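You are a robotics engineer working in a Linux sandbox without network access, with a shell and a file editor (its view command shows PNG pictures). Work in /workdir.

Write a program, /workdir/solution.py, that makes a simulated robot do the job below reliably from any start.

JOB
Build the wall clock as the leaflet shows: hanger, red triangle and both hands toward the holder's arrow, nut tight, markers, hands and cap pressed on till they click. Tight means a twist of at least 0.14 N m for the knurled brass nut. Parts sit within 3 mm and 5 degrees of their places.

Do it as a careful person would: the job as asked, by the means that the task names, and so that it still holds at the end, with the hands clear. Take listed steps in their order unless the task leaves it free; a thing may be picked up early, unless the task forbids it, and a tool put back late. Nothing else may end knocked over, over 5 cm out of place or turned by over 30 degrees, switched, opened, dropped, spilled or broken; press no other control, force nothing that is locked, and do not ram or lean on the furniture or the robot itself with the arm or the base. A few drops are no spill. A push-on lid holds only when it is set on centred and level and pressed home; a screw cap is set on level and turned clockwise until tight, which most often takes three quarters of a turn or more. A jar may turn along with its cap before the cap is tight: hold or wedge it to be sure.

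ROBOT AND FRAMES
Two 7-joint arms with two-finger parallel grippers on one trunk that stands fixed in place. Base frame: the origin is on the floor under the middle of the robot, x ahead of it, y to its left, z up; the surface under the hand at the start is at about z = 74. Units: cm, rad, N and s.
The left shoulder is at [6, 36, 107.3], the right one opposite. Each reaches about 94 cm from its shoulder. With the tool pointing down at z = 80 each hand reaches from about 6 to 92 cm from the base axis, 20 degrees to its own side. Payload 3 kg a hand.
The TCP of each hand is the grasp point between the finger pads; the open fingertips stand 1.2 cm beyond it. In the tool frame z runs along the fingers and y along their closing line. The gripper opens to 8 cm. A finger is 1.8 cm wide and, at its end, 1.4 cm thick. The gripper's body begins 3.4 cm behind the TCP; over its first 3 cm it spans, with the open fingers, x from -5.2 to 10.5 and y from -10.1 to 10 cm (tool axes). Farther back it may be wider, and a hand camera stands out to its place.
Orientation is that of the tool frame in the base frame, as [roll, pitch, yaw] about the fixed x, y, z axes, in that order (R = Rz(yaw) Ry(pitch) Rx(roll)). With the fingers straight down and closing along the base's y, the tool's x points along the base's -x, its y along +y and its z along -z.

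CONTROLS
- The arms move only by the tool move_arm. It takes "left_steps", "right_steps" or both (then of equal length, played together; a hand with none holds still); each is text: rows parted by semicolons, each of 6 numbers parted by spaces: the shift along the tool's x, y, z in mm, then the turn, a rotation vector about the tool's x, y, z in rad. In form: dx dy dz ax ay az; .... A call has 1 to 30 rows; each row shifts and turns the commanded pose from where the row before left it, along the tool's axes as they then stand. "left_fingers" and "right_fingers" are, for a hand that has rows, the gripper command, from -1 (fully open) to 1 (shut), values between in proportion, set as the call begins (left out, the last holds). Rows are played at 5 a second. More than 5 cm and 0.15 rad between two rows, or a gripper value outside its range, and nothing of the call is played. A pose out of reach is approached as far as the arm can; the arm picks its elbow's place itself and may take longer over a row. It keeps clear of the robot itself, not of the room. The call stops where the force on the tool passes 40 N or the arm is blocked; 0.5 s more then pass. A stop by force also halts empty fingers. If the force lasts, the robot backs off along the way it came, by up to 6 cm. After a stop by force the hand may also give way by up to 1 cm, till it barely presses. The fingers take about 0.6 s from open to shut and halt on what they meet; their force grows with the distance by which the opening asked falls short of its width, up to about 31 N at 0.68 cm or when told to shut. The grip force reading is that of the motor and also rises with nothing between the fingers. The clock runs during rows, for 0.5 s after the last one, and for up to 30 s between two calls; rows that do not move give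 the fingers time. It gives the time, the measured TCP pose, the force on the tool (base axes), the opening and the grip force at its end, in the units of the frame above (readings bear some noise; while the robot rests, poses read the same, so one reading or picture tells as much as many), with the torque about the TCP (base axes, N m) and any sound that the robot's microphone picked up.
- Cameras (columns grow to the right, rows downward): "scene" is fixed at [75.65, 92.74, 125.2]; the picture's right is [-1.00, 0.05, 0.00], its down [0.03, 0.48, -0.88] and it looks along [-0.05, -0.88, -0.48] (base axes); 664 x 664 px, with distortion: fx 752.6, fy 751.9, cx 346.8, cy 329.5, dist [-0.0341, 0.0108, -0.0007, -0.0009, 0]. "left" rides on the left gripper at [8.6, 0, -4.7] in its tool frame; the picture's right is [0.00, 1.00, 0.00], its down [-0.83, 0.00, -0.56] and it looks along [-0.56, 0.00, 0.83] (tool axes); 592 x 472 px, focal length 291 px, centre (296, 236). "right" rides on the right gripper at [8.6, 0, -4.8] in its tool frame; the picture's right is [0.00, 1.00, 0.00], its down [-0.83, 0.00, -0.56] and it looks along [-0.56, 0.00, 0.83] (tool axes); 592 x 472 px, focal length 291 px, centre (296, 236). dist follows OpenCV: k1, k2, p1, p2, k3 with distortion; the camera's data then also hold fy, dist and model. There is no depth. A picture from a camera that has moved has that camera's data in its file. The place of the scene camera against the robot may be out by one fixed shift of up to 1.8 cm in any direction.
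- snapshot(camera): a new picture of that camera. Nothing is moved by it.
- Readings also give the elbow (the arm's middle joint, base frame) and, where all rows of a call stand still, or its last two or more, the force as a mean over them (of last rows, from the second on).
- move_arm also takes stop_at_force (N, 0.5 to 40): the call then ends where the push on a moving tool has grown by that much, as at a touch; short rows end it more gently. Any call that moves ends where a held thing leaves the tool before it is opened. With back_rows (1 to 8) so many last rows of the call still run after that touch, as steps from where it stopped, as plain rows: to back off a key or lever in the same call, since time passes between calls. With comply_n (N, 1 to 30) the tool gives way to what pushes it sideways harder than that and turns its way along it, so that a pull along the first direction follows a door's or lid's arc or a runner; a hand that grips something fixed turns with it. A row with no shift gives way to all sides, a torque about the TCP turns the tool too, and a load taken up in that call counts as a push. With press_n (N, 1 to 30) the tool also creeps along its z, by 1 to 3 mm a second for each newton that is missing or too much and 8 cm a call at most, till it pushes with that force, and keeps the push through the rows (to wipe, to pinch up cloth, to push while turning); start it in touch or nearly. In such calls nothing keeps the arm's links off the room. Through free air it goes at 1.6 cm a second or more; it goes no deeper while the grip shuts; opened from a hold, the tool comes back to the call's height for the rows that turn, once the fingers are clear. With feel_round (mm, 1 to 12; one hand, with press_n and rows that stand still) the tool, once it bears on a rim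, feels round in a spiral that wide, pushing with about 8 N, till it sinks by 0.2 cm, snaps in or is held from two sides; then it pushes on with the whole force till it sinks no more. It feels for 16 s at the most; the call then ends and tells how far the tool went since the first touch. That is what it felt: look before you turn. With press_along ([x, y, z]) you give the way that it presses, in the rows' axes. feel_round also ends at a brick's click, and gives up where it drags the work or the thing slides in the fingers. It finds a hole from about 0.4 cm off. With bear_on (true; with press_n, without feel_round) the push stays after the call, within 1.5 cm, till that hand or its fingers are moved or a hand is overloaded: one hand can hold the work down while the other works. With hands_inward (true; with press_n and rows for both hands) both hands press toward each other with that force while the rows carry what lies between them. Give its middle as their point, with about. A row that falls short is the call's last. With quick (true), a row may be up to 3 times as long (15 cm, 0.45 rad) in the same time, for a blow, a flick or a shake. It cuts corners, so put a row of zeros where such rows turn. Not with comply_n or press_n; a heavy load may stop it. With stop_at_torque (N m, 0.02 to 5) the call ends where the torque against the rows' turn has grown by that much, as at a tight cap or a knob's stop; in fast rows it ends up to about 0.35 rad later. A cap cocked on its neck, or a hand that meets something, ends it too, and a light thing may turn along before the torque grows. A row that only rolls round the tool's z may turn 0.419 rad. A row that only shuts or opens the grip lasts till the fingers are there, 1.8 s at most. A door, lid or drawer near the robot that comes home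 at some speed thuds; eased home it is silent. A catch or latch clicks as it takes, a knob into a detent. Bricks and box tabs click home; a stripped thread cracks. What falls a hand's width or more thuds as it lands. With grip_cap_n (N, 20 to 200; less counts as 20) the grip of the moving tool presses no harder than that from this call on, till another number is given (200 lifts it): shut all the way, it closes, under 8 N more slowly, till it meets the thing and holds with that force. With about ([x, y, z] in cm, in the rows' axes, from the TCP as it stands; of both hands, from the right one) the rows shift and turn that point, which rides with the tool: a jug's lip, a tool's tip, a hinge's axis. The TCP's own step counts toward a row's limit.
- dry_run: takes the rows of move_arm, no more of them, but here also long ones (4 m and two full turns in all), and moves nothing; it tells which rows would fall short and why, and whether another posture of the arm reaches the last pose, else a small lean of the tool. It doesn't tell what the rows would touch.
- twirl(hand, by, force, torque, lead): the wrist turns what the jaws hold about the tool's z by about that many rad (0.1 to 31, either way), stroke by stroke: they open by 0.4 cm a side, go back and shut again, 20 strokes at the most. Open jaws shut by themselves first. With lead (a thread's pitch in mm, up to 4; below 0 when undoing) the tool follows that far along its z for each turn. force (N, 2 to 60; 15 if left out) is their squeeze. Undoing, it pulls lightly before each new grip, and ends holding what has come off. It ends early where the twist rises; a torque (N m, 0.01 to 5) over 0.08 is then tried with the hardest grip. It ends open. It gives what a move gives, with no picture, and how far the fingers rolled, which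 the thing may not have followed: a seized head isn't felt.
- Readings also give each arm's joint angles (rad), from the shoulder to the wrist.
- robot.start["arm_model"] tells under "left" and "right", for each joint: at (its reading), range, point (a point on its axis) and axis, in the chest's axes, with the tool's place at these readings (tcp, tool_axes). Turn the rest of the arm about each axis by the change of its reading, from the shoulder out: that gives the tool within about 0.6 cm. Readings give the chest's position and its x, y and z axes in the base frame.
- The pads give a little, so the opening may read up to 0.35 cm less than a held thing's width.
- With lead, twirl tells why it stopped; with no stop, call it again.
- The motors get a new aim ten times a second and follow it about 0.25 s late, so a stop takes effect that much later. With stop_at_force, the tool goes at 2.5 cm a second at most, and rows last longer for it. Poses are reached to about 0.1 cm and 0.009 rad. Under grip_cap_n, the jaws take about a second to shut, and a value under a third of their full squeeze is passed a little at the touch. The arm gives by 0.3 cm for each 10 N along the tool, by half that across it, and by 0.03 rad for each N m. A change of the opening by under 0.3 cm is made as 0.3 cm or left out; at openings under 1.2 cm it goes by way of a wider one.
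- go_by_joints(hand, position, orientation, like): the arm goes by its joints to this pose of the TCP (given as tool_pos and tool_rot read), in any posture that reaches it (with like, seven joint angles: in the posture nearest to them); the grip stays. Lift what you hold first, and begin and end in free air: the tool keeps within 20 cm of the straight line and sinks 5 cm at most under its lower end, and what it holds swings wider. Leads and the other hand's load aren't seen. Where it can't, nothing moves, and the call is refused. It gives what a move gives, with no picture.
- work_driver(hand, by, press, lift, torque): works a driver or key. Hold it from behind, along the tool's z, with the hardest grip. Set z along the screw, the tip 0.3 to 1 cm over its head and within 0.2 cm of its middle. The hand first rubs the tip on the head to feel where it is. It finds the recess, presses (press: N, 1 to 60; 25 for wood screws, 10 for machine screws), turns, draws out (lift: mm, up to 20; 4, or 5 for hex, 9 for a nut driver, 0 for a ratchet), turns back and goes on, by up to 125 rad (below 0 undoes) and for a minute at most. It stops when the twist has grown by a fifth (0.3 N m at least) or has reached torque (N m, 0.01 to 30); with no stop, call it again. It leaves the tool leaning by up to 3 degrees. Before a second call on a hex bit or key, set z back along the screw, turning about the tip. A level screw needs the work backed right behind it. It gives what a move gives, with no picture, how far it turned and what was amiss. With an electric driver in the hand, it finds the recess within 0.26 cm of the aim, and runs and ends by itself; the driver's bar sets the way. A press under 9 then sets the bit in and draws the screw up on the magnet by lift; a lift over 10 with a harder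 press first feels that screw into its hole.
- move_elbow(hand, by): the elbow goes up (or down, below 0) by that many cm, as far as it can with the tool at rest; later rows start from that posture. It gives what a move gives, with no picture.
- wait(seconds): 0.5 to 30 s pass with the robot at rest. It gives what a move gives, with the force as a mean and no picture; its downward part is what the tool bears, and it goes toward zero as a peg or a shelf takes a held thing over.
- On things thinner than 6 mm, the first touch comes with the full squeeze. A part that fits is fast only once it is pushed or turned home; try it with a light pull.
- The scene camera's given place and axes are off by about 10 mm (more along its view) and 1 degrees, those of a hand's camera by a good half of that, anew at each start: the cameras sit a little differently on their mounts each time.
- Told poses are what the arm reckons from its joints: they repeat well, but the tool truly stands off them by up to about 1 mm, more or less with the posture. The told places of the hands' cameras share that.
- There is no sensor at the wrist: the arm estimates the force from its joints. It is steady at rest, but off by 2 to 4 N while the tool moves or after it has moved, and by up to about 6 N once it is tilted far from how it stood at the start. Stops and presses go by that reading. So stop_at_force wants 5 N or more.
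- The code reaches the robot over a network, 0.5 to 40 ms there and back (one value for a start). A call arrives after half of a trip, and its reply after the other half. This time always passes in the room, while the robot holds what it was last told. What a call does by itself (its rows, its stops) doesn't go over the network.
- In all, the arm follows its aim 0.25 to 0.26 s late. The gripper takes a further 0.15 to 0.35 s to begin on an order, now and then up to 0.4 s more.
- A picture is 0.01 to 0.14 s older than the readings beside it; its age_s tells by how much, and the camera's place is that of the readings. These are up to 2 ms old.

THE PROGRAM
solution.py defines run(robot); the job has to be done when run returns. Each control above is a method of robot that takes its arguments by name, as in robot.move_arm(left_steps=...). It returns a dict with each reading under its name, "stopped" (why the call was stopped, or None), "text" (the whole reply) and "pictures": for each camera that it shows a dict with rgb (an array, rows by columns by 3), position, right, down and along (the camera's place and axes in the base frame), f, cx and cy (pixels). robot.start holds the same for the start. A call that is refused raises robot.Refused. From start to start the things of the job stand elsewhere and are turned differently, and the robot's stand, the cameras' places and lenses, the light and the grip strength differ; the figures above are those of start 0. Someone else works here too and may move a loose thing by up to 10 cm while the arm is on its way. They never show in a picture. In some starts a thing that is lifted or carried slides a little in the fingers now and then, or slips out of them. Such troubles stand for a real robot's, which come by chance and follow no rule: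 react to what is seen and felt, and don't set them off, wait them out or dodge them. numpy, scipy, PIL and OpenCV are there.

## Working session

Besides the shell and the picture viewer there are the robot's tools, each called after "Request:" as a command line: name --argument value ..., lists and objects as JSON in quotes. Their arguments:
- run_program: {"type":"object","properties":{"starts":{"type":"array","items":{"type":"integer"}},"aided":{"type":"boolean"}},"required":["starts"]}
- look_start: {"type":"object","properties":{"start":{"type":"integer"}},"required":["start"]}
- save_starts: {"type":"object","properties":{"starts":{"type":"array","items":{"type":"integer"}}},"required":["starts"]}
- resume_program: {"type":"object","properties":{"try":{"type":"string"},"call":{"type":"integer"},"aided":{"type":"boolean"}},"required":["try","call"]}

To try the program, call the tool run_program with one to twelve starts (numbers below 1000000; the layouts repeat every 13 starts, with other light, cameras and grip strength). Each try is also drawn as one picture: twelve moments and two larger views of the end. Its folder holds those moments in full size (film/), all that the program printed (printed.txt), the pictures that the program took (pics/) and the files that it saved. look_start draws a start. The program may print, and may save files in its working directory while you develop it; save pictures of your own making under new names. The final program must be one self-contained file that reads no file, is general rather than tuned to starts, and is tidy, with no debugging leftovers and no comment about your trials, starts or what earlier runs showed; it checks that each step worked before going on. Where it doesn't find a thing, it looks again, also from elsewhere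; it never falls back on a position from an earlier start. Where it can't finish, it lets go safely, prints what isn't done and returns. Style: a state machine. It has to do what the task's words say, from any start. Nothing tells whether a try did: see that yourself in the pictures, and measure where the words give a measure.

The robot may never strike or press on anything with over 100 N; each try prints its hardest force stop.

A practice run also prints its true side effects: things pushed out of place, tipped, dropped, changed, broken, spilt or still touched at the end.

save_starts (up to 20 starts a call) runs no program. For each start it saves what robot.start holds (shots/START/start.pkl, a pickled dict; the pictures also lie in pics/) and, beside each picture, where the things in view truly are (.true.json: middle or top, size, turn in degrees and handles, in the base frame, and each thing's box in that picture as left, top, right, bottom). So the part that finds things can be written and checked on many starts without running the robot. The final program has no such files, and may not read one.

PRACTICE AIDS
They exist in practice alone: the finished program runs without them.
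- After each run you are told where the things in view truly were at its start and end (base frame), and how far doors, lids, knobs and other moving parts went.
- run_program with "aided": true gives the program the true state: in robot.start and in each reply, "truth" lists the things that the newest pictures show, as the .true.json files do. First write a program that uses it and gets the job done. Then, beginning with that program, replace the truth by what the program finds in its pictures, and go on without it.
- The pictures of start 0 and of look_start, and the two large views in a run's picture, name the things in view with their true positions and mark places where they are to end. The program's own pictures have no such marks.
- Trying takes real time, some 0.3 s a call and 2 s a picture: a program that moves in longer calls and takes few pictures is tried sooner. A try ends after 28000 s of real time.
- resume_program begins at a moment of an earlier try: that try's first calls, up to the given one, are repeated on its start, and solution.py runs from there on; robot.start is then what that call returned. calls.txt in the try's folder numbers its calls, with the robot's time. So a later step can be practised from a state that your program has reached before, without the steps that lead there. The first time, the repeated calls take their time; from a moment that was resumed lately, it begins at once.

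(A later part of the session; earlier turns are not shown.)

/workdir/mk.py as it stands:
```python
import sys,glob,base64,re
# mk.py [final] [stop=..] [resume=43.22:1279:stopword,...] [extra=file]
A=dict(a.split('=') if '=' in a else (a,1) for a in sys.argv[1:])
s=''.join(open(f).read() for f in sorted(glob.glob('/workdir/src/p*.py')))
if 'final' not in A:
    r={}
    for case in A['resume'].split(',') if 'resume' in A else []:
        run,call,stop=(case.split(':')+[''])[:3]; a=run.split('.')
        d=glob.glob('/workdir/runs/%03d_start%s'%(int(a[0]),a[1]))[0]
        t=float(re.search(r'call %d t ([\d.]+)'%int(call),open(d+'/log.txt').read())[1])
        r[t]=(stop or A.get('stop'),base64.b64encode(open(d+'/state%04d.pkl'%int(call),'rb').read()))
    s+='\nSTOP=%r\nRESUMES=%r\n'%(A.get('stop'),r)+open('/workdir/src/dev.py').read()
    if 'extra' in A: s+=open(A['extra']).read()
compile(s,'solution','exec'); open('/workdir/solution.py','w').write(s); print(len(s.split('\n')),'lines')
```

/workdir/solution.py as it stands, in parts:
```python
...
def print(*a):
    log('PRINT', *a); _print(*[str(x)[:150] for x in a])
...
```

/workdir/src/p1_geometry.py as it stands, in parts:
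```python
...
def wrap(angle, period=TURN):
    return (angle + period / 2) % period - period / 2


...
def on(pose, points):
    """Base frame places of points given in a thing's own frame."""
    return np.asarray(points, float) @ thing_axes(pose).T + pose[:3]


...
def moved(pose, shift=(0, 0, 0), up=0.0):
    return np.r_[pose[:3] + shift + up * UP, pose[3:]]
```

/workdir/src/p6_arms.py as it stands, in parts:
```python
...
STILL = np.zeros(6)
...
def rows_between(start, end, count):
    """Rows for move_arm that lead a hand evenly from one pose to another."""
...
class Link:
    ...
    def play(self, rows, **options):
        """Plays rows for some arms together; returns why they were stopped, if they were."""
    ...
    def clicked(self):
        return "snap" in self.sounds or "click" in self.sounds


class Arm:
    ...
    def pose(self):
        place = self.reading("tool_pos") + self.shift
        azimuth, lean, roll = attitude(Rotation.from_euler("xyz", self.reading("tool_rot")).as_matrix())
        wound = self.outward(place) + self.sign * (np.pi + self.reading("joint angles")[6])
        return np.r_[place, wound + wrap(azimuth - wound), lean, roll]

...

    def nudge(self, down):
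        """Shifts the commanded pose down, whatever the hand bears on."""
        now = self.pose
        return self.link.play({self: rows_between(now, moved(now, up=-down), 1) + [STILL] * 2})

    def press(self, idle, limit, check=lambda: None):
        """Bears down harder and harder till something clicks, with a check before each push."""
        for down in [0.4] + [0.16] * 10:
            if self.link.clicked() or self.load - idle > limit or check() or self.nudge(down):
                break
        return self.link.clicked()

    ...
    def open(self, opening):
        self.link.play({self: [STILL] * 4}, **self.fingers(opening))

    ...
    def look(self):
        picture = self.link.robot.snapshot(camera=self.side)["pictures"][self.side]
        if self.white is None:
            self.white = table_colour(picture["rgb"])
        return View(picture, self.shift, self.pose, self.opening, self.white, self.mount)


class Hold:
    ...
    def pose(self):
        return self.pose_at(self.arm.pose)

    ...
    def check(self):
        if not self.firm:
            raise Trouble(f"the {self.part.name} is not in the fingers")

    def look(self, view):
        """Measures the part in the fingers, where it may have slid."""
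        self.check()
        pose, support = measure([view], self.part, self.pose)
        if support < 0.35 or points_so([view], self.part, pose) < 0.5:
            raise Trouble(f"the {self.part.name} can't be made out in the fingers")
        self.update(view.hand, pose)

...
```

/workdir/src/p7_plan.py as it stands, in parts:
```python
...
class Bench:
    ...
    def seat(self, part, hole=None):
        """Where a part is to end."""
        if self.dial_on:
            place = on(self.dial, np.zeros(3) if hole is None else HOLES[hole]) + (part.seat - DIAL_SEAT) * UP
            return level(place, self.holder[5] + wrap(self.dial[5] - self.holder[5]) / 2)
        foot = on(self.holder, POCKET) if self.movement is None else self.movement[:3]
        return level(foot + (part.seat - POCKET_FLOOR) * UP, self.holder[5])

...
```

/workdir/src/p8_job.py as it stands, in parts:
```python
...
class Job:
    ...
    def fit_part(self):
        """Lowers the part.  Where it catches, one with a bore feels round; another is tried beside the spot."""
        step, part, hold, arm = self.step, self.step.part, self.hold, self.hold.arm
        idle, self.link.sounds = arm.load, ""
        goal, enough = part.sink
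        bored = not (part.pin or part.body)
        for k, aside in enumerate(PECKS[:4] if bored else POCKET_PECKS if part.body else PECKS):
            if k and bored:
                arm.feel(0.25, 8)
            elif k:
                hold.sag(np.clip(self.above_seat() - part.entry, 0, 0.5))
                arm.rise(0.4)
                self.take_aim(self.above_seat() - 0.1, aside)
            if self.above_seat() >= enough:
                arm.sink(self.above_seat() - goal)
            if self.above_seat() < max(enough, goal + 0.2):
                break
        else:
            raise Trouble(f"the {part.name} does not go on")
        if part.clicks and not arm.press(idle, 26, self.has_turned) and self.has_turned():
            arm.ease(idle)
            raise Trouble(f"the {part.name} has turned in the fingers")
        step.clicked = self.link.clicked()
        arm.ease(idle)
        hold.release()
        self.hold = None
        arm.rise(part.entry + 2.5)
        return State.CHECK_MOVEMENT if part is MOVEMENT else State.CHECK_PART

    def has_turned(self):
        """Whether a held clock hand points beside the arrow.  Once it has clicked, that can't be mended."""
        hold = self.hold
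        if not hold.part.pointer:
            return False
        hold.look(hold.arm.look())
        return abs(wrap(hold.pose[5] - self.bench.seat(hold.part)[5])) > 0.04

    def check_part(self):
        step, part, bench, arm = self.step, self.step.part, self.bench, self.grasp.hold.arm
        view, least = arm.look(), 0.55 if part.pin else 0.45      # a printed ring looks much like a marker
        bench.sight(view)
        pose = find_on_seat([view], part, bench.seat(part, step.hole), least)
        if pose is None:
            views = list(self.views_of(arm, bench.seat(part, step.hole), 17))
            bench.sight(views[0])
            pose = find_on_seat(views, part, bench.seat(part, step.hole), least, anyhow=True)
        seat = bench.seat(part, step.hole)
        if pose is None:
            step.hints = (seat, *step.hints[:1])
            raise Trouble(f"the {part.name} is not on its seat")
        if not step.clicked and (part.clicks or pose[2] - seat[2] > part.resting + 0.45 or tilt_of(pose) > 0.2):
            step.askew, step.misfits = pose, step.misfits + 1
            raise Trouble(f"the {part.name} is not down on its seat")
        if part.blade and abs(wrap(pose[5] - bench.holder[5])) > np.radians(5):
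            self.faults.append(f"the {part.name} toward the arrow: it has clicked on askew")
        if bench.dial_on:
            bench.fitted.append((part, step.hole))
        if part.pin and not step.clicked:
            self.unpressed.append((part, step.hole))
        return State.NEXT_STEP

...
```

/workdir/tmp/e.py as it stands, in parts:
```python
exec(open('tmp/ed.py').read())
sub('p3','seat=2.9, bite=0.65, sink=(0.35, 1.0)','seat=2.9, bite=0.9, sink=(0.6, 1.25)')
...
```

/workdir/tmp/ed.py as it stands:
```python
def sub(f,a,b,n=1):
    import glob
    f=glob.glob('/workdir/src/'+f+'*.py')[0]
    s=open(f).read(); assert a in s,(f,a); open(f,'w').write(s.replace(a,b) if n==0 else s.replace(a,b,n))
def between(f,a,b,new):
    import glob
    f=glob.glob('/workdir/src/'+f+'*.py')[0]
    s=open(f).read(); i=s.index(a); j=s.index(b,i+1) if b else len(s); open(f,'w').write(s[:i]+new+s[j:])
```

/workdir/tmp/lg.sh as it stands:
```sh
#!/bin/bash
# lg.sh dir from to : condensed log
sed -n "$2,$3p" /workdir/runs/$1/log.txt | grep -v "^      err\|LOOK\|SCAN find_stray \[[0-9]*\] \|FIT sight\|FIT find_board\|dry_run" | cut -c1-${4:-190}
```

```bash
cd /workdir && python - <<'E'
exec(open('tmp/ed.py').read())
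sub('p6','''    def nudge(self, down):
        """Shifts the commanded pose down, whatever the hand bears on."""
        now = self.pose
        return self.link.play({self: rows_between(now, moved(now, up=-down), 1) + [STILL] * 2})

    def press(self, idle, limit, check=lambda: None):
        """Bears down harder and harder till something clicks, with a check before each push."""
        for down in [0.4] + [0.16] * 10:
            if self.link.clicked() or self.load - idle > limit or check() or self.nudge(down):
                break
''','''    def nudge(self, down, turn=0.0):
        """Shifts the commanded pose down and turns it about the vertical, whatever the hand bears on."""
        now = self.pose
        return self.link.play({self: rows_between(now, now + (0, 0, -down, turn, 0, 0), 1) + [STILL] * 2})

    def press(self, idle, limit, ready=lambda: True):
        """Bears down harder and harder till something clicks, with a check before each push."""
        for down in [0.4] + [0.16] * 10:
            if self.link.clicked() or self.load - idle > limit or not ready() or self.nudge(down):
                break
''')
sub('p8','''        if part.clicks and not arm.press(idle, 26, self.has_turned) and self.has_turned():''','''        if part.clicks and not arm.press(idle, 26, self.steer) and not self.steer():''')
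between('p8','    def has_turned(self):','    def check_part(','''    def steer(self):
        """Keeps a held clock hand on the arrow, and returns whether it is.  Once it has clicked, it is too late."""
        hold, astray = self.hold, 0.0
        for tries_left in (2, 1, 0) if hold.part.pointer else ():
            hold.look(hold.arm.look())
            astray = wrap(hold.pose[5] - self.bench.seat(hold.part)[5])
            if not (tries_left and 0.015 < abs(astray) < 0.1):
                break
            hold.arm.nudge(0, -astray)
        return abs(astray) < 0.035

''')
E
python mk.py "resume=67.55:696:minute" && bash tmp/lg.sh 067_start52 225 480 150 | grep -v "^   MEAS\|^   FIT points" | head -150
```

```text
2439 lines
   #132 l 4 [72.73 14.74  7.84] F [ 0.2  1.3 -1.6] tz -0.27 op 0.38 22.4
STATE carry_part movement call 132 t 235.4
   #134 l 6 [73.   14.98  8.27] F [-0.3  2.5 -2.1] tz -0.25 op 0.38 21.8
   MOVED clock movement [74.1, 14.6, 79.5] -91.0 8
   SCAN measure [49] [72.5  15.24  3.76 -3.24  1.06  3.57] 0.30 T movement [74.1, 14.6, 79.5] -91.0 8
   #136 l 4 [73.29 15.07  7.59] F [-8.9  1.9 17.8] tz 0.07 op 0.43 22.3
   SCAN measure [50] [72.96 15.31  3.04  0.43  2.    3.77] 0.38 T movement [74.5, 14.9, 78.9] -83.0 10
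   #138 l 4 [73.3  14.7   7.12] F [-10.4   6.4  26.3] tz 0.01 op 0.48 22.2
STATE fit_part movement call 138 t 240.7
   #139 l 17 [73.31 14.69  7.22] F [-0.1  2.   3.4] tz -0.15 op 0.45 22.4 stop_at_force=6 STOP stopped in row 4 (left hand): the force on the tool cha
   #140 l 2 [73.19 14.89  7.37] F [-0.2  1.1 -0.3] tz -0.18 op 0.45 22.5
   SCAN measure [51] [73.16 15.    2.34  4.47  1.06  4.12] 0.51 T movement [74.4, 14.9, 79.1] -85.0 4
   #142 l 3 [73.26 15.15  7.4 ] F [-0.9  0.4  0.3] tz -0.12 op 0.45 22.0
   #143 l 15 [73.18 15.19  7.31] F [0.3 1.3 0.8] tz -0.05 op 0.45 21.8 stop_at_force=6 STOP stopped in row 5 (left hand): the force on the tool change
   #144 l 2 [73.18 15.27  7.7 ] F [ 0.3  1.1 -0.8] tz -0.26 op 0.45 22.3
   SCAN measure [52] [72.8  14.79  2.17  0.44  0.7  -0.96] 0.54 T movement [74.3, 15.0, 79.4] -91.0 7
   #146 l 3 [73.04 15.12  7.64] F [-0.1  2.1  0.3] tz -0.26 op 0.45 22.2
   #147 l 13 [73.03 14.99  7.21] F [-0.5  3.   0.9] tz -0.08 op 0.45 21.8 stop_at_force=6 STOP stopped in row 8 (left hand): the force on the tool cha
   #148 l 2 [72.99 15.15  7.56] F [-1.7  1.  -0.7] tz -0.28 op 0.45 22.0
   SCAN measure [53] [73.06 15.2   2.   -0.76 -0.8  -0.9 ] 0.67 T movement [74.3, 15.2, 79.3] -90.0 1
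   #150 l 3 [72.78 14.83  7.53] F [ 0.4  2.  -0.5] tz -0.17 op 0.45 21.9
   #151 l 12 [72.87 14.88  7.26] F [-0.1  2.8  0.4] tz -0.12 op 0.45 22.2 stop_at_force=6 STOP stopped in row 6 (left hand): the force on the tool cha
   #152 l 2 [72.76 14.9   7.61] F [ 0.4  2.1 -0.7] tz -0.27 op 0.45 21.9
   SCAN measure [54] [72.9  14.86  2.04 -0.22 -0.9   1.17] 0.52 T movement [74.0, 14.9, 79.4] -90.0 1
   #154 l 3 [72.89 14.82  7.52] F [-0.7  2.1  0.4] tz -0.21 op 0.45 22.1
   #155 l 12 [72.93 14.8   7.27] F [-0.8  2.2  1.2] tz -0.14 op 0.45 22.7 stop_at_force=6 STOP stopped in row 7 (left hand): the force on the tool cha
   #156 l 2 [72.86 14.81  7.67] F [-1.1  0.4 -1.3] tz -0.28 op 0.45 22.7
   SCAN measure [55] [72.95 14.78  2.06 -0.55 -0.79 -0.69] 0.67 T movement [74.1, 14.8, 79.4] -90.0 1
   #158 l 3 [73.01 14.99  7.56] F [-1.   2.8 -0.2] tz -0.19 op 0.45 22.5
   #159 l 12 [73.01 14.93  7.2 ] F [-0.2  1.9  0.3] tz -0.09 op 0.45 22.2 stop_at_force=6 STOP stopped in row 8 (left hand): the force on the tool cha
   #160 l 2 [72.99 14.93  7.59] F [ 0.3  2.6 -2.1] tz -0.16 op 0.45 21.9
   SCAN measure [56] [73.13 15.16  1.98 -0.48 -0.76 -3.13] 0.58 T movement [74.3, 15.0, 79.4] -91.0 2
   #162 l 3 [72.93 15.03  7.49] F [ 0.4  2.5 -0.3] tz -0.12 op 0.45 22.1
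   #163 l 11 [72.93 14.97  7.25] F [1.3 1.2 0.4] tz 0.02 op 0.45 22.0 stop_at_force=6 STOP stopped in row 7 (left hand): the force on the tool changed
   #164 l 2 [72.93 15.04  7.63] F [-0.7  2.8 -1.3] tz -0.14 op 0.45 22.3
   SCAN measure [57] [72.94 15.28  2.02 -0.43 -0.71 -0.87] 0.64 T movement [74.2, 15.1, 79.4] -90.0 2
   #166 l 3 [72.81 14.95  7.53] F [ 1.7  3.  -0.8] tz 0.07 op 0.45 22.0
   #167 l 11 [72.79 14.94  7.23] F [0.6 2.4 1. ] tz 0.02 op 0.45 21.7 stop_at_force=6 STOP stopped in row 6 (left hand): the force on the tool changed
   #168 l 2 [72.81 14.96  7.62] F [ 0.8  2.4 -0.2] tz -0.14 op 0.45 22.0
   SCAN measure [58] [72.78 15.13  2.01 -3.48  1.02 -2.81] 0.55 T movement [74.0, 15.0, 79.3] -91.0 1
   #170 l 3 [72.86 14.78  7.59] F [ 0.4  2.7 -0.9] tz -0.19 op 0.45 22.2
   #171 l 12 [72.88 14.81  7.28] F [0.8 2.1 0.7] tz -0.05 op 0.45 22.0 stop_at_force=6 STOP stopped in row 6 (left hand): the force on the tool change
   #172 l 2 [72.86 14.81  7.66] F [-1.3  1.6 -1.5] tz -0.24 op 0.45 22.2
   SCAN measure [59] [72.87 15.25  2.05  2.52 -2.4  -3.42] 0.56 T movement [74.1, 14.9, 79.4] -89.0 1
   #174 l 3 [72.97 14.63  7.61] F [ 0.1  1.2 -1.9] tz -0.13 op 0.45 22.1
   #175 l 12 [72.98 14.63  7.3 ] F [1.3 2.2 1.1] tz -0.02 op 0.45 21.9 stop_at_force=6 STOP stopped in row 6 (left hand): the force on the tool change
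   #176 l 2 [72.96 14.62  7.65] F [-0.4  0.8 -1. ] tz -0.16 op 0.45 22.6
   SCAN measure [60] [72.91 14.58  2.02 -3.03  0.71  1.31] 0.63 T movement [74.2, 14.7, 79.4] -89.0 0
   #178 l 3 [72.98 14.85  7.62] F [-0.4  1.4 -0.5] tz -0.13 op 0.45 22.2
   #179 l 12 [73.02 14.82  7.28] F [-1.   2.2  0.8] tz -0.04 op 0.45 22.3 stop_at_force=6 STOP stopped in row 6 (left hand): the force on the tool cha
   #180 l 2 [73.04 14.83  7.68] F [-0.2  2.  -1.5] tz -0.2 op 0.45 22.1
   SCAN measure [61] [73.02 14.84  2.05 -0.26 -0.06 -0.66] 0.63 T movement [74.3, 14.9, 79.4] -90.0 1
   #182 l 3 [73.15 15.    7.57] F [-0.2  2.8 -0.4] tz -0.14 op 0.45 21.6
   #183 l 11 [73.21 14.92  7.23] F [1.2 1.6 1.2] tz -0.11 op 0.45 22.0 stop_at_force=6 STOP stopped in row 7 (left hand): the force on the tool change
PRINT movement: the movement does not go on
STATE recover movement call 183 t 289.5
   #184 l 3 [73.16 15.02  8.74] F [-1.   2.2 -1. ] tz -0.31 op 0.45 22.0
STATE carry_part movement call 184 t 290.7
   #186 l 5 [72.97 14.96  9.32] F [ 0.1  1.7 -0.2] tz -0.23 op 0.45 22.4
   MOVED clock movement [74.2, 15.1, 81.1] -88.0 1
   SCAN measure [62] [73.09 15.13  3.7   3.18 -1.64  0.94] 0.63 T movement [74.2, 15.1, 81.1] -88.0 1
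   #188 l 4 [72.94 14.96  7.81] F [-1.3  1.7 -1.8] tz -0.04 op 0.45 21.8
   SCAN measure [63] [73.   15.1   2.21 -6.06  3.2  -1.2 ] 0.59 T movement [74.2, 15.1, 79.6] -88.0 1
   #190 l 3 [72.94 14.83  7.55] F [ 0.   2.6 -0.2] tz -0.01 op 0.45 22.5
STATE fit_part movement call 190 t 295.6
   #191 l 11 [72.99 14.83  7.28] F [0.  1.8 1.4] tz 0.0 op 0.45 22.0 stop_at_force=6 STOP stopped in row 6 (left hand): the force on the tool changed 
   #192 l 2 [72.98 14.84  7.7 ] F [-0.2  2.8 -0.7] tz -0.15 op 0.45 21.7
   SCAN measure [64] [72.92 14.86  2.07  0.07  0.09  2.86] 0.57 T movement [74.2, 14.9, 79.4] -88.0 0
   #194 l 3 [72.89 14.96  7.59] F [-0.1  1.   0.3] tz -0.05 op 0.45 22.3
   #195 l 12 [72.95 14.93  7.24] F [ 1.2  1.6 -0.7] tz -0.02 op 0.45 21.3 stop_at_force=6 STOP stopped in row 9 (left hand): the force on the tool cha
   #196 l 2 [72.91 14.97  7.64] F [-0.2  2.9 -0.7] tz -0.24 op 0.45 22.2
   SCAN measure [65] [72.82 15.16  2.02 -3.07  1.11 -1.32] 0.61 T movement [74.1, 15.0, 79.4] -88.0 1
   #198 l 3 [73.11 15.02  7.48] F [-1.5  2.7 -1.4] tz -0.08 op 0.45 22.0
   #199 l 11 [73.12 14.98  7.33] F [-0.6  2.1 -0.2] tz 0.01 op 0.45 21.7 stop_at_force=6 STOP stopped in row 6 (left hand): the force on the tool chan
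   #200 l 2 [73.1  15.01  7.67] F [ 0.7  0.7 -2.8] tz -0.16 op 0.45 22.0
   SCAN measure [66] [72.99 15.11  2.01 -2.98  1.67 -1.24] 0.54 T movement [74.3, 15.1, 79.4] -89.0 1
   #202 l 3 [72.9  15.06  7.64] F [-0.8  2.3 -0.5] tz -0.13 op 0.45 22.1
   #203 l 12 [72.93 14.96  7.2 ] F [-0.2  1.3  0.3] tz -0.03 op 0.45 21.9 stop_at_force=6 STOP stopped in row 8 (left hand): the force on the tool cha
   #204 l 2 [72.88 15.05  7.56] F [ 0.   1.6 -1.5] tz -0.2 op 0.45 22.4
   SCAN measure [67] [72.76 15.13  1.91 -3.44  1.65 -1.45] 0.65 T movement [74.1, 15.1, 79.3] -89.0 2
   #206 l 3 [73.04 14.89  7.51] F [-1.2  2.3  0.2] tz -0.21 op 0.45 22.1
   #207 l 11 [73.02 14.93  7.26] F [ 0.3  1.8 -0.1] tz -0.14 op 0.45 22.1 stop_at_force=6 STOP stopped in row 6 (left hand): the force on the tool cha
   #208 l 2 [73.01 14.95  7.6 ] F [ 0.6  1.7 -0.6] tz -0.2 op 0.45 21.9
   SCAN measure [68] [72.96 15.1   1.94 -3.06  1.13 -3.88] 0.54 T movement [74.3, 15.0, 79.3] -90.0 1
   #210 l 3 [73.12 14.9   7.55] F [-0.4  1.9 -0.5] tz -0.19 op 0.45 21.8
   #211 l 11 [73.12 14.92  7.28] F [-0.3  2.2  2. ] tz -0.08 op 0.45 21.9 stop_at_force=6 STOP stopped in row 4 (left hand): the force on the tool cha
   #212 l 2 [73.12 14.92  7.67] F [-0.1  1.9 -1.1] tz -0.15 op 0.45 21.7
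   SCAN measure [69] [73.02 14.86  2.01  0.02  0.12  0.9 ] 0.56 T movement [74.3, 15.0, 79.4] -89.0 1
   #214 l 3 [73.04 15.19  7.63] F [1.  1.7 0. ] tz -0.08 op 0.45 21.8
   #215 l 12 [73.07 15.13  7.29] F [0.5 0.9 0.8] tz -0.05 op 0.45 21.7 stop_at_force=6 STOP stopped in row 6 (left hand): the force on the tool change
   #216 l 2 [73.06 15.16  7.72] F [ 0.9  2.8 -1.1] tz -0.19 op 0.45 21.9
   MOVED clock movement [74.3, 15.3, 79.4] -88.0 0
   SCAN measure [70] [73.02 15.25  2.06  0.02  0.12  0.66] 0.70 T movement [74.3, 15.3, 79.4] -88.0 0
   #218 l 3 [72.95 15.12  7.57] F [ 0.8  2.  -1.6] tz -0.09 op 0.45 22.1
   #219 l 11 [72.94 15.05  7.31] F [-0.2  2.4  0.1] tz -0.07 op 0.45 21.8 stop_at_force=6 STOP stopped in row 6 (left hand): the force on the tool cha
   #220 l 2 [72.92 15.09  7.64] F [ 0.   1.4 -1.1] tz -0.2 op 0.45 22.1
   SCAN measure [71] [72.97 15.24  1.98  0.12  0.14  1.3 ] 0.60 T movement [74.2, 15.2, 79.4] -87.0 0
   #222 l 3 [72.82 14.88  7.68] F [ 0.7  2.2 -0.8] tz -0.1 op 0.45 21.7
   #223 l 12 [72.86 14.9   7.27] F [0.  2.9 1.6] tz -0.04 op 0.45 22.3 stop_at_force=6 STOP stopped in row 6 (left hand): the force on the tool change
   #224 l 2 [72.84 14.9   7.7 ] F [-0.1  2.6 -1.3] tz -0.25 op 0.45 21.4
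   SCAN measure [72] [72.79 15.25  2.04  0.12  0.14 -1.79] 0.58 T movement [74.1, 15.0, 79.4] -87.0 0
   #226 l 3 [72.89 14.78  7.49] F [-1.7  1.  -2. ] tz -0.07 op 0.45 21.9
   #227 l 11 [72.89 14.78  7.29] F [-0.3  2.6  0. ] tz -0.05 op 0.45 22.0 stop_at_force=6 STOP stopped in row 5 (left hand): the force on the tool cha
   #228 l 2 [72.87 14.78  7.7 ] F [-0.2  2.6 -1.4] tz -0.25 op 0.45 22.1
   SCAN measure [73] [72.81 14.77  2.04  0.12  0.14  1.08] 0.65 T movement [74.1, 14.8, 79.4] -89.0 0
   #230 l 3 [73.08 14.85  7.58] F [-1.3  1.8 -2.7] tz -0.17 op 0.45 22.3
   #231 l 11 [73.08 14.82  7.3 ] F [ 0.3  3.2 -0.6] tz -0.03 op 0.45 22.0 stop_at_force=6 STOP stopped in row 6 (left hand): the force on the tool cha
   #232 l 2 [73.18 14.81  7.69] F [ 0.4  2.6 -0.1] tz -0.14 op 0.45 22.2
   SCAN measure [74] [73.13 14.83  2.03  0.12  0.14  0.82] 0.66 T movement [74.4, 14.9, 79.4] -88.0 0
   #234 l 3 [73.1  15.02  7.56] F [-0.5  2.5 -0.8] tz -0.07 op 0.45 21.7
   #235 l 11 [73.17 14.97  7.27] F [0.8 1.7 1.7] tz 0.03 op 0.45 22.0 stop_at_force=6 STOP stopped in row 7 (left hand): the force on the tool changed
PRINT movement: the movement does not go on
STATE recover movement call 235 t 344.2
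   #236 l 3 [73.15 14.99  8.75] F [-0.4  2.3 -1.5] tz -0.18 op 0.45 22.1
STATE lay_down movement call 236 t 345.3
   #238 l 18 [83.96 36.06  7.2 ] F [ 0.4  2.  -0.9] tz 0.07 op 0.45 23.1
   #239 l 14 [83.97 36.05  5.63] F [ 0.6  2.2 -0.5] tz -0.02 op 0.45 22.4 stop_at_force=6
   #240 l 4 [83.97 36.05  5.63] F [0.6 2.1 0.3] tz -0.03 op 1.65 0.1 left=0.58
   #241 l 4 [84.05 36.09  9.6 ] F [0.  1.2 0.3] tz -0.21 op 1.65 0.1
STATE find_part movement call 241 t 355.9
   #242 l 14 [59.37 33.99 35.24] F [-0.1  2.9 -0.4] tz -0.29 op 8.0 0.1 left=-1.0
   MOVED clock movement [85.2, 36.1, 77.4] -88.0 0
   FIT find_dial [75] [63.31 42.03  7.04 -0.12  0.28  6.33] d [-0.03 -0.07  0.04 -0.12  0.28  1.83] 0.90 T dial [63.3, 42.1, 80.5] -84.0 0
```

Request:
resume_program --try "067_start55" --call 696 --aided true

```text
start 55: the program ran to its end; ended at 1154 s after 22 calls; force stops 0; side effects: none; picture: runs/068_start55/film.png
truly, at the start (base frame, cm): clock movement middle [81.7, 41.7, 77.4], turned -7.0 degrees; red rubber spacer middle [84.6, -0.6, 75.8], turned -93.0 degrees; blue resin dial middle [61.0, 40.0, 80.5], turned -135.0 degrees; steel washer middle [84.2, -6.6, 75.7], turned -93.0 degrees; knurled brass nut middle [83.9, -12.6, 75.2], turned -93.0 degrees; large gold marker middle [65.1, -1.4, 75.6], turned -102.0 degrees; large gold marker middle [64.2, -5.5, 75.6], turned -102.0 degrees; large gold marker middle [69.4, -2.3, 75.6], turned -102.0 degrees; large gold marker middle [68.5, -6.4, 75.6], turned -102.0 degrees; small white marker middle [63.4, -9.6, 75.6], turned -102.0 degrees; small white marker middle [62.5, -13.7, 75.6], turned -102.0 degrees; small white marker middle [61.6, -17.8, 75.6], turned -102.0 degrees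; small white marker middle [60.8, -21.9, 75.6], turned -102.0 degrees; small white marker middle [67.7, -10.5, 75.6], turned -102.0 degrees; small white marker middle [66.8, -14.6, 75.6], turned -102.0 degrees; small white marker middle [65.9, -18.7, 75.6], turned -102.0 degrees
truly, at the end (base frame, cm): clock movement middle [74.2, 14.9, 78.3], turned -90.0 degrees; blue resin dial middle [72.9, 14.9, 77.8], turned -91.0 degrees; knurled brass nut middle [73.0, 14.9, 78.9], turned -99.0 degrees; large gold marker middle [80.7, 14.8, 78.5], turned -119.0 degrees; large gold marker middle [73.0, 22.7, 78.5], turned -114.0 degrees; large gold marker middle [65.1, 15.0, 78.5], turned -77.0 degrees; small white marker middle [79.7, 18.7, 78.5], turned -72.0 degrees; small white marker middle [79.6, 10.9, 78.5], turned -79.0 degrees; small white marker middle [76.7, 8.1, 78.5], turned -87.0 degrees; small white marker middle [66.2, 18.9, 78.5], turned -76.0 degrees; small white marker middle [76.9, 21.6, 78.5], turned -71.0 degrees; small white marker middle [69.1, 21.7, 78.5], turned -81.0 degrees; small white marker middle [68.9, 8.2, 78.5], turned -84.0 degrees; small white marker middle [66.1, 11.1, 78.5], turned -79.0 degrees; short hour hand middle [74.8, 14.9, 79.8], turned -92.0 degrees; long minute hand middle [78.4, -13.1, 75.2], turned 177.0 degrees
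not done: minute hand, cap, last inspection
```

```bash
cd /workdir && grep "MEAS\|#" runs/068_start55/log.txt | cut -c1-150; python mk.py "resume=67.47:104:washer"
```

```text
   #697 l 22 [72.93 14.9   7.  ] F [-1.8 -0.6  2.5] tz 0.08 op 1.25 20.4 stop_at_force=6
   MEAS [159] [72.93 14.87  5.53 -0.2   0.12 -1.45] d [-0.01 -0.02  0.    0.    0.   -0.75] 0.79 T dial [72.9, 14.9, 77.8] -91.0 0
   #699 l 3 [72.98 14.89  6.98] F [-4.8  0.9 10.3] tz 0.11 op 1.25 21.5
   MEAS [160] [72.97 14.86  5.51 -0.2   0.12 -1.55] d [-0.01 -0.    0.    0.    0.   -0.1 ] 0.76 T dial [72.9, 14.9, 77.8] -91.0 0
   #701 l 3 [72.98 14.89  6.97] F [-3.3 -1.9 10.6] tz 0.04 op 1.25 21.6
   MEAS [161] [72.97 14.83  5.5  -0.14  0.21 -1.85] d [ 0.   -0.03  0.    0.    0.   -1.35] 0.77 T dial [72.9, 14.9, 77.8] -91.0 0
   #703 l 3 [72.97 14.9   6.96] F [-4.2 -0.3 11.3] tz 0.0 op 1.25 20.9
   MEAS [162] [72.96 14.84  5.49 -0.16 -0.04 -1.15] d [-0.    0.    0.    0.    0.   -0.24] 0.79 T dial [72.9, 14.9, 77.8] -91.0 0
   #705 l 3 [72.97 14.89  6.96] F [-4.9  0.  13. ] tz 0.01 op 1.25 21.1
   MEAS [163] [72.97 14.84  5.49 -0.18 -0.09 -1.26] d [ 0.01  0.01  0.    0.    0.   -0.1 ] 0.78 T dial [72.9, 14.9, 77.8] -91.0 0
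   #707 l 3 [72.97 14.88  6.93] F [-6.5  0.8 16.5] tz 0.01 op 1.25 20.7
   MEAS [164] [72.97 14.82  5.46 -0.13 -0.12 -1.58] d [-0.   -0.01  0.    0.    0.   -0.32] 0.78 T nut [73.0, 14.9, 78.9] -99.0 0
   #709 l 3 [72.98 14.88  6.92] F [-6.   0.8 16.2] tz 0.1 op 1.25 21.0
   MEAS [165] [72.98 14.82  5.45 -0.1   0.05 -0.94] d [-0.01 -0.01  0.    0.    0.   -0.35] 0.70 T nut [73.0, 14.9, 78.9] -99.0 0
   #711 l 3 [73.07 14.89  6.85] F [-6.7  1.8 16.7] tz 0.3 op 1.25 21.0 HEARD snap
   #712 l 3 [73.04 14.89  6.85] F [ 0.3 -1.2  5.2] tz 0.25 op 1.25 20.8
   #713 l 3 [72.99 14.91  6.85] F [ 0.4 -1.5  2.8] tz 0.21 op 1.25 20.8
   #714 l 4 [72.87 14.9   6.77] F [-0.8 -1.9 -2. ] tz 0.13 op 2.34 0.0 left=0.43
   #715 l 5 [72.87 14.83 11.48] F [-0.8 -1.6 -0.2] tz -0.05 op 2.34 0.1
   #717 l 7 [72.66 14.48 18.91] F [-0.6 -2.5 -1.4] tz -0.13 op 2.34 0.0
   #718 l 18 [59.05 66.05 24.05] F [-1.6 -2.2  0.4] tz -0.06 op 2.34 0.1
2439 lines
```

Request:
resume_program --try "067_start47" --call 104 --aided true

```text
start 47: the program ran to its end; ended at 274 s after 49 calls; force stops 0; side effects: none; picture: runs/069_start47/film.png
truly, at the start (base frame, cm): clock movement middle [86.3, 35.2, 77.4], turned -55.0 degrees; red rubber spacer middle [84.1, -6.6, 75.8], turned -93.0 degrees; blue resin dial middle [66.0, 41.6, 80.5], turned -99.0 degrees; steel washer middle [83.8, -12.6, 75.7], turned -93.0 degrees; knurled brass nut middle [83.5, -18.6, 75.2], turned -93.0 degrees; large gold marker middle [59.5, -5.1, 75.6], turned -74.0 degrees; large gold marker middle [60.7, -9.1, 75.6], turned -74.0 degrees; large gold marker middle [63.8, -3.9, 75.6], turned -74.0 degrees; large gold marker middle [64.9, -7.9, 75.6], turned -74.0 degrees; small white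 marker middle [61.9, -13.2, 75.6], turned -74.0 degrees; small white marker middle [63.1, -17.2, 75.6], turned -74.0 degrees; small white marker middle [64.3, -21.2, 75.6], turned -74.0 degrees; small white marker middle [65.5, -25.3, 75.6], turned -74.0 degrees; small white marker middle [66.1, -11.9, 75.6], turned -74.0 degrees; small white marker middle [67.3, -16.0, 75.6], turned -74.0 degrees; small white marker middle [68.5, -20.0, 75.6], turned -74.0 degrees
truly, at the end (base frame, cm): clock movement middle [74.3, 15.1, 78.3], turned -90.0 degrees; blue resin dial middle [73.1, 15.1, 77.8], turned -91.0 degrees; steel washer middle [83.8, -12.6, 75.7], turned -93.0 degrees; knurled brass nut middle [83.5, -18.6, 75.2], turned -93.0 degrees; large gold marker middle [59.5, -5.1, 75.6], turned -74.0 degrees; large gold marker middle [60.7, -9.1, 75.6], turned -74.0 degrees; large gold marker middle [63.8, -3.9, 75.6], turned -74.0 degrees; large gold marker middle [64.9, -7.9, 75.6], turned -74.0 degrees; small white marker middle [61.9, -13.2, 75.6], turned -74.0 degrees; small white marker middle [63.1, -17.2, 75.6], turned -74.0 degrees; small white marker middle [64.3, -21.2, 75.6], turned -74.0 degrees; small white marker middle [65.5, -25.3, 75.6], turned -74.0 degrees; small white marker middle [66.1, -11.9, 75.6], turned -74.0 degrees; small white marker middle [67.3, -16.0, 75.6], turned -74.0 degrees; small white marker middle [68.5, -20.0, 75.6], turned -74.0 degrees; small white marker middle [69.7, -24.0, 75.6], turned -74.0 degrees
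not done: washer, nut, running the nut down, aligning the dial, tightening the nut, gold marker, gold marker, gold marker, gold marker, pressing the g
```

```bash
cd /workdir && python mk.py final && awk 'length>120{print FILENAME": "FNR": "length}' src/p*.py; python -m pyflakes solution.py 2>&1 | head; python - <<'E'
import ast,re,collections
s=open('/workdir/solution.py').read()
t=ast.parse(s)
names=collections.Counter(re.findall(r'[A-Za-z_]\w*',s))
for n in ast.walk(t):
    if isinstance(n,(ast.FunctionDef,ast.ClassDef)) and names[n.name]<2: print('unused',n.name)
    if isinstance(n,ast.Name) and isinstance(n.ctx,ast.Store) and names[n.id]<2: print('unused var',n.id,n.lineno)
    if isinstance(n,ast.Attribute) and isinstance(n.ctx,ast.Store) and names[n.attr]<2: print('unused attr',n.attr,n.lineno)
    if isinstance(n,(ast.Import,ast.ImportFrom)):
        for a in n.names:
            if names[a.asname or a.name]<2: print('unused import',a.name)
E
wc solution.py; cat src/p1*.py src/p2*.py src/p3*.py
```

```text
2302 lines
src/p3_kit.py: 133: 121
src/p6_arms.py: 415: 124
src/p7_plan.py: 75: 123
src/p7_plan.py: 117: 130
src/p7_plan.py: 289: 122
src/p7_plan.py: 313: 122
src/p7_plan.py: 343: 121
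src/p7_plan.py: 373: 131
src/p8_job.py: 540: 125
python3.13: No module named pyflakes
  2301  13711 113703 solution.py
"""Builds the wall clock kit with two arms, in the order of the leaflet.

The program is a state machine (class Job).  Every part is found in the hand cameras' pictures
by colour, measured by its edges, looked at again in the fingers and checked on its seat.

Units are cm, rad and N; the axes are the base's, with z counted from the table's top.  A thing's
pose is [x, y, z, tilt about x, tilt about y, yaw].  A hand's pose is [x, y, z, azimuth, lean,
roll]: its camera stands out toward the azimuth, and its fingers lean that way from straight down.
"""
from contextlib import suppress
from copy import copy
from dataclasses import dataclass
from enum import Enum
from itertools import islice, product

import cv2
import numpy as np
from numpy.lib.stride_tricks import sliding_window_view
from scipy.ndimage import gaussian_filter1d, maximum_filter1d
from scipy.optimize import least_squares
from scipy.spatial.transform import Rotation

# ----------------------------------------------------------------------------------- geometry

UP = np.array([0.0, 0.0, 1.0])
TURN = 2 * np.pi


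def rotation(*vector):
    return cv2.Rodrigues(np.array(vector, float))[0]


def heading(angle):
    return np.array([np.cos(angle), np.sin(angle), 0.0])


def bearing(vector):
    return np.arctan2(vector[1], vector[0])


def wrap(angle, period=TURN):
    return (angle + period / 2) % period - period / 2


def gap(a, b):
    """Distance between two places as seen from above."""
    return float(np.hypot(a[0] - b[0], a[1] - b[1]))


def level(place, yaw=0.0):
    """Pose of a thing that stands level."""
    return np.array([place[0], place[1], place[2], 0.0, 0.0, yaw])


def thing_axes(pose):
    return rotation(pose[3], pose[4], 0) @ rotation(0, 0, pose[5])


def thing_pose(place, axes):
    hinge = np.cross(UP, axes[:, 2])
    size = np.linalg.norm(hinge)
    tilt = hinge * np.arctan2(size, axes[2, 2]) / size if size > 1e-9 else np.zeros(3)
    return np.r_[place, tilt[:2], bearing(rotation(*-tilt) @ axes[:, 0])]


def tilt_of(pose):
    return float(np.hypot(pose[3], pose[4]))


def on(pose, points):
    """Base frame places of points given in a thing's own frame."""
    return np.asarray(points, float) @ thing_axes(pose).T + pose[:3]


def hand_axes(azimuth, lean=0.0, roll=0.0):
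    return (rotation(0, 0, azimuth) @ np.diag([1.0, -1.0, -1.0])
            @ rotation(0, lean, 0) @ rotation(roll, 0, 0))


def attitude(axes):
    """Azimuth, lean and roll of a hand's axes."""
    return np.array([bearing(axes[:, 0]), np.arcsin(axes[2, 0]), np.arctan2(-axes[2, 1], -axes[2, 2])])


def hand_pose(place, azimuth, lean=0.0, point=(0, 0, 0), roll=0.0):
    """The pose that brings a point of the tool frame to a place."""
    return np.r_[np.asarray(place[:3]) - hand_axes(azimuth, lean, roll) @ point, azimuth, lean, roll]


def moved(pose, shift=(0, 0, 0), up=0.0):
    return np.r_[pose[:3] + shift + up * UP, pose[3:]]


# ------------------------------------------------------------------------- outlines of things

# An edge lies between two faces, given by the elevations of their normals in degrees.  It
# counts where it stands against the background; a crease also where both faces are in view.
FOOT, BRIM = (-90, 0), (0, 90)
TOP, UNDERSIDE = (90, 90), (-90, -90)


class Shape:
    """The edges of a thing in its own frame.  Level edges run counter-clockwise."""

    def __init__(self, tint=None, lid=0.0):
        self.tint = tint
        self.lid = lid                # radius of a disc round the origin that hides what is under it
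        self.points = np.zeros((0, 3))
        self.tangents = np.zeros((0, 3))
        self.normals = np.zeros((0, 2, 3))
        self.creases = np.zeros(0, bool)
        self.walls = []

    def _add(self, points, tangents, faces, crease):
        rise = np.radians(faces)[None, :, None]
        normals = np.cos(rise) * np.cross(tangents, UP)[:, None] + np.sin(rise) * UP
        self.points = np.vstack([self.points, points])
        self.tangents = np.vstack([self.tangents, tangents])
        self.normals = np.vstack([self.normals, normals])
        self.creases = np.r_[self.creases, np.full(len(points), crease or faces[0] == faces[1])]
        return self

    def ring(self, radius, z, faces=TOP, centre=(0, 0), count=32, crease=False):
        angle = np.arange(count) * TURN / count
        cos, sin, zero = np.cos(angle), np.sin(angle), np.zeros(count)
        points = np.c_[centre[0] + radius * cos, centre[1] + radius * sin, zero + z]
        return self._add(points, np.c_[-sin, cos, zero], faces, crease)

    def line(self, start, end, z, faces=TOP, count=12):
        start, end = np.r_[start, z], np.r_[end, z]
        share = 0.05 + 0.9 * (np.arange(count)[:, None] + 0.5) / count
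        along = (end - start) / np.linalg.norm(end - start)
        return self._add(start + share * (end - start), np.tile(along, (count, 1)), faces, False)

    def polygon(self, corners, z, faces=TOP, count=12):
        for start, end in zip(corners, corners[1:] + corners[:1]):
            self.line(start, end, z, faces, count)
        return self

    def wall(self, radius, low, high, count=5):
        """The two flanks of a cylinder round the z axis."""
        self.walls.append((radius, low + (high - low) * (np.arange(count) + 0.5) / count))
        return self

    def stud(self, profile, creases=False):
        """A convex turned body; the profile lists (radius, z) from its foot to its top."""
        steps = np.diff(profile, axis=0)
        rises = [-90, *np.degrees(np.arctan2(-steps[:, 0], steps[:, 1])), 90]
        for k, (radius, z) in enumerate(profile):
            self.ring(radius, z, (rises[k], rises[k + 1]), crease=creases)
        return self.wall(*profile[0], profile[1][1])

    def disc(self, radius, height):
        return self.ring(radius, height).ring(radius, 0, UNDERSIDE)

    def tube(self, radius, height, bore):
        return self.stud([(radius, 0), (radius, height)], True).disc(bore, height)

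    def outline(self, eye):
        """Points and tangents of the edges that an eye sees, all in the thing's frame."""
        facing = (self.normals * (eye - self.points)[:, None]).sum(2) > 0
        seen = (facing[:, 0] != facing[:, 1]) | (facing[:, 0] & self.creases)
        points, tangents = [self.points[seen]], [self.tangents[seen]]
        away = np.hypot(eye[0], eye[1])
        for radius, heights in self.walls:
            if away > radius + 0.15 * abs(eye[2]):
                for sign in (1, -1):
                    flank = heading(bearing(eye) + sign * np.arccos(radius / away))
                    points.append(radius * flank + heights[:, None] * UP)
                    tangents.append(np.tile(UP, (len(heights), 1)))
        points, tangents = np.vstack(points), np.vstack(tangents)
        if self.lid and eye[2] > 0:
            crossing = points + (eye - points) * points[:, 2:] / (points[:, 2:] - eye[2])
            seen = (points[:, 2] >= 0) | (np.linalg.norm(crossing, axis=1) > self.lid)
            points, tangents = points[seen], tangents[seen]
        return points, tangents


def rectangle(length, width):
    x, y = length / 2, width / 2
    return [(x, -y), (x, y), (-x, y), (-x, -y)]


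def circle(radius, z=0.0, count=24):
    return np.array([radius * heading(k * TURN / count) + z * UP for k in range(count)])


# ------------------------------------------------------------------------------------ the kit

WARM, DARK = (0.7, 0.0, -0.7), (-0.58, -0.58, -0.58)      # how wood and rubber differ from the rest

HOLDER_SIZE, HOLDER_TOP = (23.54, 21.05), 0.87
HOLDER_FACE = rectangle(*HOLDER_SIZE)
HOLDER = Shape(WARM).polygon(HOLDER_FACE, 0, BRIM, count=25)
POCKET = np.array([-1.25, 0.0, 0.03])                     # in the holder's frame; x is the arrow
POCKET_WIDTH, POCKET_FLOOR, POCKET_WALL = 7.8, HOLDER_TOP + POCKET[2], 1.7
POCKET_PLAY = 0.033                                       # how far the movement can turn in it, either way
POSTS, POST_TOP = [POCKET + (x, y, 0) for x, y in rectangle(11.04, 11.04)], 3.25
CLAMPS, SCREWS = (2.35, 25.4), [POCKET + (0, y, 0) for y in (-11.7, 11.7)]
ARROW = np.array([[9.5, 0.5, 0], [9.5, -0.5, 0], [10.2, 0, 0]])

SHAFT_BRASS, SHAFT_SLEEVE, SHAFT_TIP = 4.2, 5.25, 6.7     # their tops, above the movement's foot
MOVEMENT_FACE, MOVEMENT_TOP = rectangle(5.57, 5.57), 1.92


def with_case(shape):
    return shape.polygon(MOVEMENT_FACE, MOVEMENT_TOP, BRIM, 16).polygon(MOVEMENT_FACE, 0.17, FOOT, 16)


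def with_hanger(shape):
    corners = [(3.2, -0.9), (5.2, -0.9), (5.2, 0.9), (3.2, 0.9)]
    for start, end in zip(corners, corners[1:]):
        shape.line(start, end, 0.22, count=8)
    return shape.ring(0.39, 0.22, centre=(4.31, 0), count=12)


def with_shaft(shape):
    shape.wall(0.26, 4.4, 5.2).wall(0.16, 5.5, 6.4).ring(0.11, SHAFT_TIP - 0.03, (30, 90), count=16)
    return shape.ring(0.26, SHAFT_SLEEVE, BRIM, count=12, crease=True)


CASE, HANGER = with_case(Shape()), with_hanger(Shape())
IN_POCKET = Shape().polygon(MOVEMENT_FACE, MOVEMENT_TOP, BRIM, 16).wall(0.395, 2.3, 4.1).wall(0.26, 4.4, 5.2)

DIAL_RADIUS, DIAL_THICK, STAND_RADIUS = 9.5, 1.0, 4.2
DIAL_STAND, DIAL_SEAT = 7.0, 4.3                          # its face, on the stand and in place
TRIANGLE = [(4.27, -1.22), (6.36, 0.0), (4.27, 1.22)]
HOLES = circle(7.8, count=12)                             # counter-clockwise from the triangle
GOLD_HOLES, WHITE_HOLES = (0, 3, 9, 6), (1, 2, 11, 4, 10, 8, 5, 7)        # the far ones first
PIN, PIN_RADIUS = 0.75, 0.24


def dial_shape(filled=(), bare=False):
    """The dial, with its face's middle as origin and markers standing in some holes."""
    shape = Shape().ring(DIAL_RADIUS, 0, BRIM, count=120).ring(DIAL_RADIUS, -DIAL_THICK, FOOT, count=120)
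    for k, hole in enumerate(HOLES[:, :2]):
        gold = k in GOLD_HOLES
        if k in filled:
            shape.ring(0.75 if gold else 0.45, 1.08, (45, 90), hole, 12, crease=True)
            shape.ring(0.95 if gold else 0.65, 0.88, TOP, hole, 12)
        else:
            shape.ring(1.17 if gold else 0.62, 0, TOP, hole, 16).ring(0.285, 0, TOP, hole, 10)
    return (shape.ring(0.43, 0, count=16) if bare else shape).polygon(TRIANGLE, 0, count=6)


@dataclass(eq=False)
class Tray:
    name: str
    size: tuple
    top: float
    bars: tuple = ()               # the middles of the tops of the bars that carry its flat parts


BAR = (0.8, 3.9)
BOARD = Tray("parts board", (25, 11), 0.8, bars=((-9, 2.75, 0.8), (-3, 2.75, 0.8)))
BLOCK = Tray("marker block", (25, 8.4), 1.4)
ON_SIDE, FLIPPED = np.pi / 2, np.pi - 1e-3


@dataclass(eq=False)
class Part:
    """A part that is pinched, with the middle of its underside as origin."""
    name: str
    colour: str
    radius: float                  # where it is pinched
    height: float
    shape: Shape
    seat: float                    # where it ends
    bite: float                    # how far below its top the fingertips reach
    sink: tuple                    # heights over its seat: to which it is lowered, and at which it is on
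    tray: Tray = None
    slots: list = ()               # where it waits, in the tray's frame
    rests: tuple = (0.0,)          # the tilts at which it may lie after a fall
    holes: tuple = (None,)         # of the dial, which take it; None is the middle
    pin: float = 0.0
    body: float = 0.0              # half the width of a case under the pinched part
    blade: float = 0.0             # how far a blade or hanger stands out along its x
    pointer: Shape = None          # a clock hand without its hub
    clicks: bool = False
    resting: float = 0.0           # how high over its seat it stays when it is only set on

    @property
    def entry(self):
        """The height over its seat at which it meets what takes it."""
        if self.body:
            return POCKET_WALL - POCKET_FLOOR
        return self.pin or POCKET_FLOOR + SHAFT_TIP - self.seat

    @property
    def flat(self):
        return self.height < 0.5

    @property
    def extent(self):
        return max(self.radius, self.blade)

    @property
    def hull(self):
        """Points on it, of which one is the lowest however it lies."""
        return np.vstack([self.shape.points, circle(self.radius), -self.pin * UP])

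    @property
    def skin(self):
        """Points that show its colour from all sides."""
        if self.body:
            return circle(0.75 * self.body, MOVEMENT_TOP, 8)
        spine = [(share * self.blade, 0, 0.12) for share in (0.35, 0.5, 0.65, 0.8) if self.blade]
        return np.vstack([circle(0.68 * self.radius, 0.6 * self.height, 8), *spine])


def marker(name, colour, radius, columns, holes, propped):
    shape = Shape(lid=radius).stud([(radius, 0), (radius, 0.8), (radius - 0.2, 1.0)], creases=True) \
        .wall(PIN_RADIUS, -0.55, -0.05, 4).ring(0.12, -0.72, (-90, -30), count=8)
    return Part(name, colour, radius, 1.0, shape, seat=4.36, bite=0.68, sink=(0.1, 0.4), tray=BLOCK,
                slots=[(-10.5 + 4.2 * k, y, 0) for k in columns for y in (-2.2, 2.2)],
                rests=(0.0, *propped, ON_SIDE, FLIPPED), holes=holes, pin=PIN)


def clock_hand(name, colour, bore, widths, length, slot, seat, on_at):
    corners = [(1.0, -widths[0]), (length - 0.78, -widths[1]), (length, 0), (length - 0.78, widths[1]), (1.0, widths[0])]
    shape, pointer = Shape().tube(0.7, 0.8, bore), Shape()
    for edges, (start, end, count) in product((shape, pointer), zip(corners, corners[1:], (14, 4, 4, 14))):
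        edges.line(start, end, 0.15, BRIM, count).line(start, end, 0.08, FOOT, count)
    return Part(name, colour, 0.7, 0.8, shape, seat, bite=0.6, sink=(0.0, on_at), tray=BOARD, slots=[slot],
                rests=(0.0, ON_SIDE, FLIPPED), blade=length, pointer=pointer, clicks=True)


MOVEMENT = Part("movement", "black", 0.395, SHAFT_BRASS, with_shaft(with_hanger(with_case(Shape()))),
                seat=POCKET_FLOOR, bite=0.95, sink=(-0.15, 0.35), rests=(0.0, 0.2, 0.45), body=2.8, blade=5.3)
SPACER = Part("red spacer", "red", 1.4, 0.4, Shape().tube(1.4, 0.4, 0.45),
              seat=2.9, bite=0.9, sink=(0.6, 1.25), tray=BOARD, slots=BOARD.bars[:1],
              rests=(0.0, 0.35, 0.7, 1.1, ON_SIDE))
WASHER = Part("washer", "steel", 1.05, 0.16, Shape().disc(1.05, 0.16).disc(0.455, 0.16),
              seat=4.3, bite=0.5, sink=(0.42, 0.55), tray=BOARD, slots=BOARD.bars[1:],
              rests=(0.0, 0.3, 0.6))
NUT = Part("nut", "brass", 1.1, 0.8, Shape().tube(1.11, 0.8, 0.435),
           seat=4.46, bite=0.6, sink=(0.3, 0.56), tray=BOARD, slots=[(3, 2.75, 0)], rests=(0.0, ON_SIDE), resting=0.4)
GOLD = marker("gold marker", "brass", 0.95, (0, 1), GOLD_HOLES, propped=[0.72])
WHITE = marker("white marker", "white", 0.65, (2, 3, 4, 5), WHITE_HOLES, propped=[0.96, 2.36])
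HOUR = clock_hand("hour hand", "orange", 0.273, (0.455, 0.38), 4.38, (-10, -2.75, 0), 5.4, 0.45)
MINUTE = clock_hand("minute hand", "white", 0.171, (0.35, 0.27), 6.38, (1, -2.75, 0), 6.25, 0.9)
CAP = Part("cap", "black", 0.65, 1.1, Shape().stud([(0.65, 0), (0.65, 0.8), (0.5, 0.99), (0.2, 1.09)]),
           seat=7.1, bite=0.85, sink=(0.0, 0.3), tray=BOARD, slots=[(9, 2.75, 0)],
           rests=(0.0, ON_SIDE, 2.25, 2.7, FLIPPED), clicks=True)
SMALL_PARTS = (SPACER, WASHER, NUT, GOLD, WHITE, HOUR, MINUTE, CAP)
```

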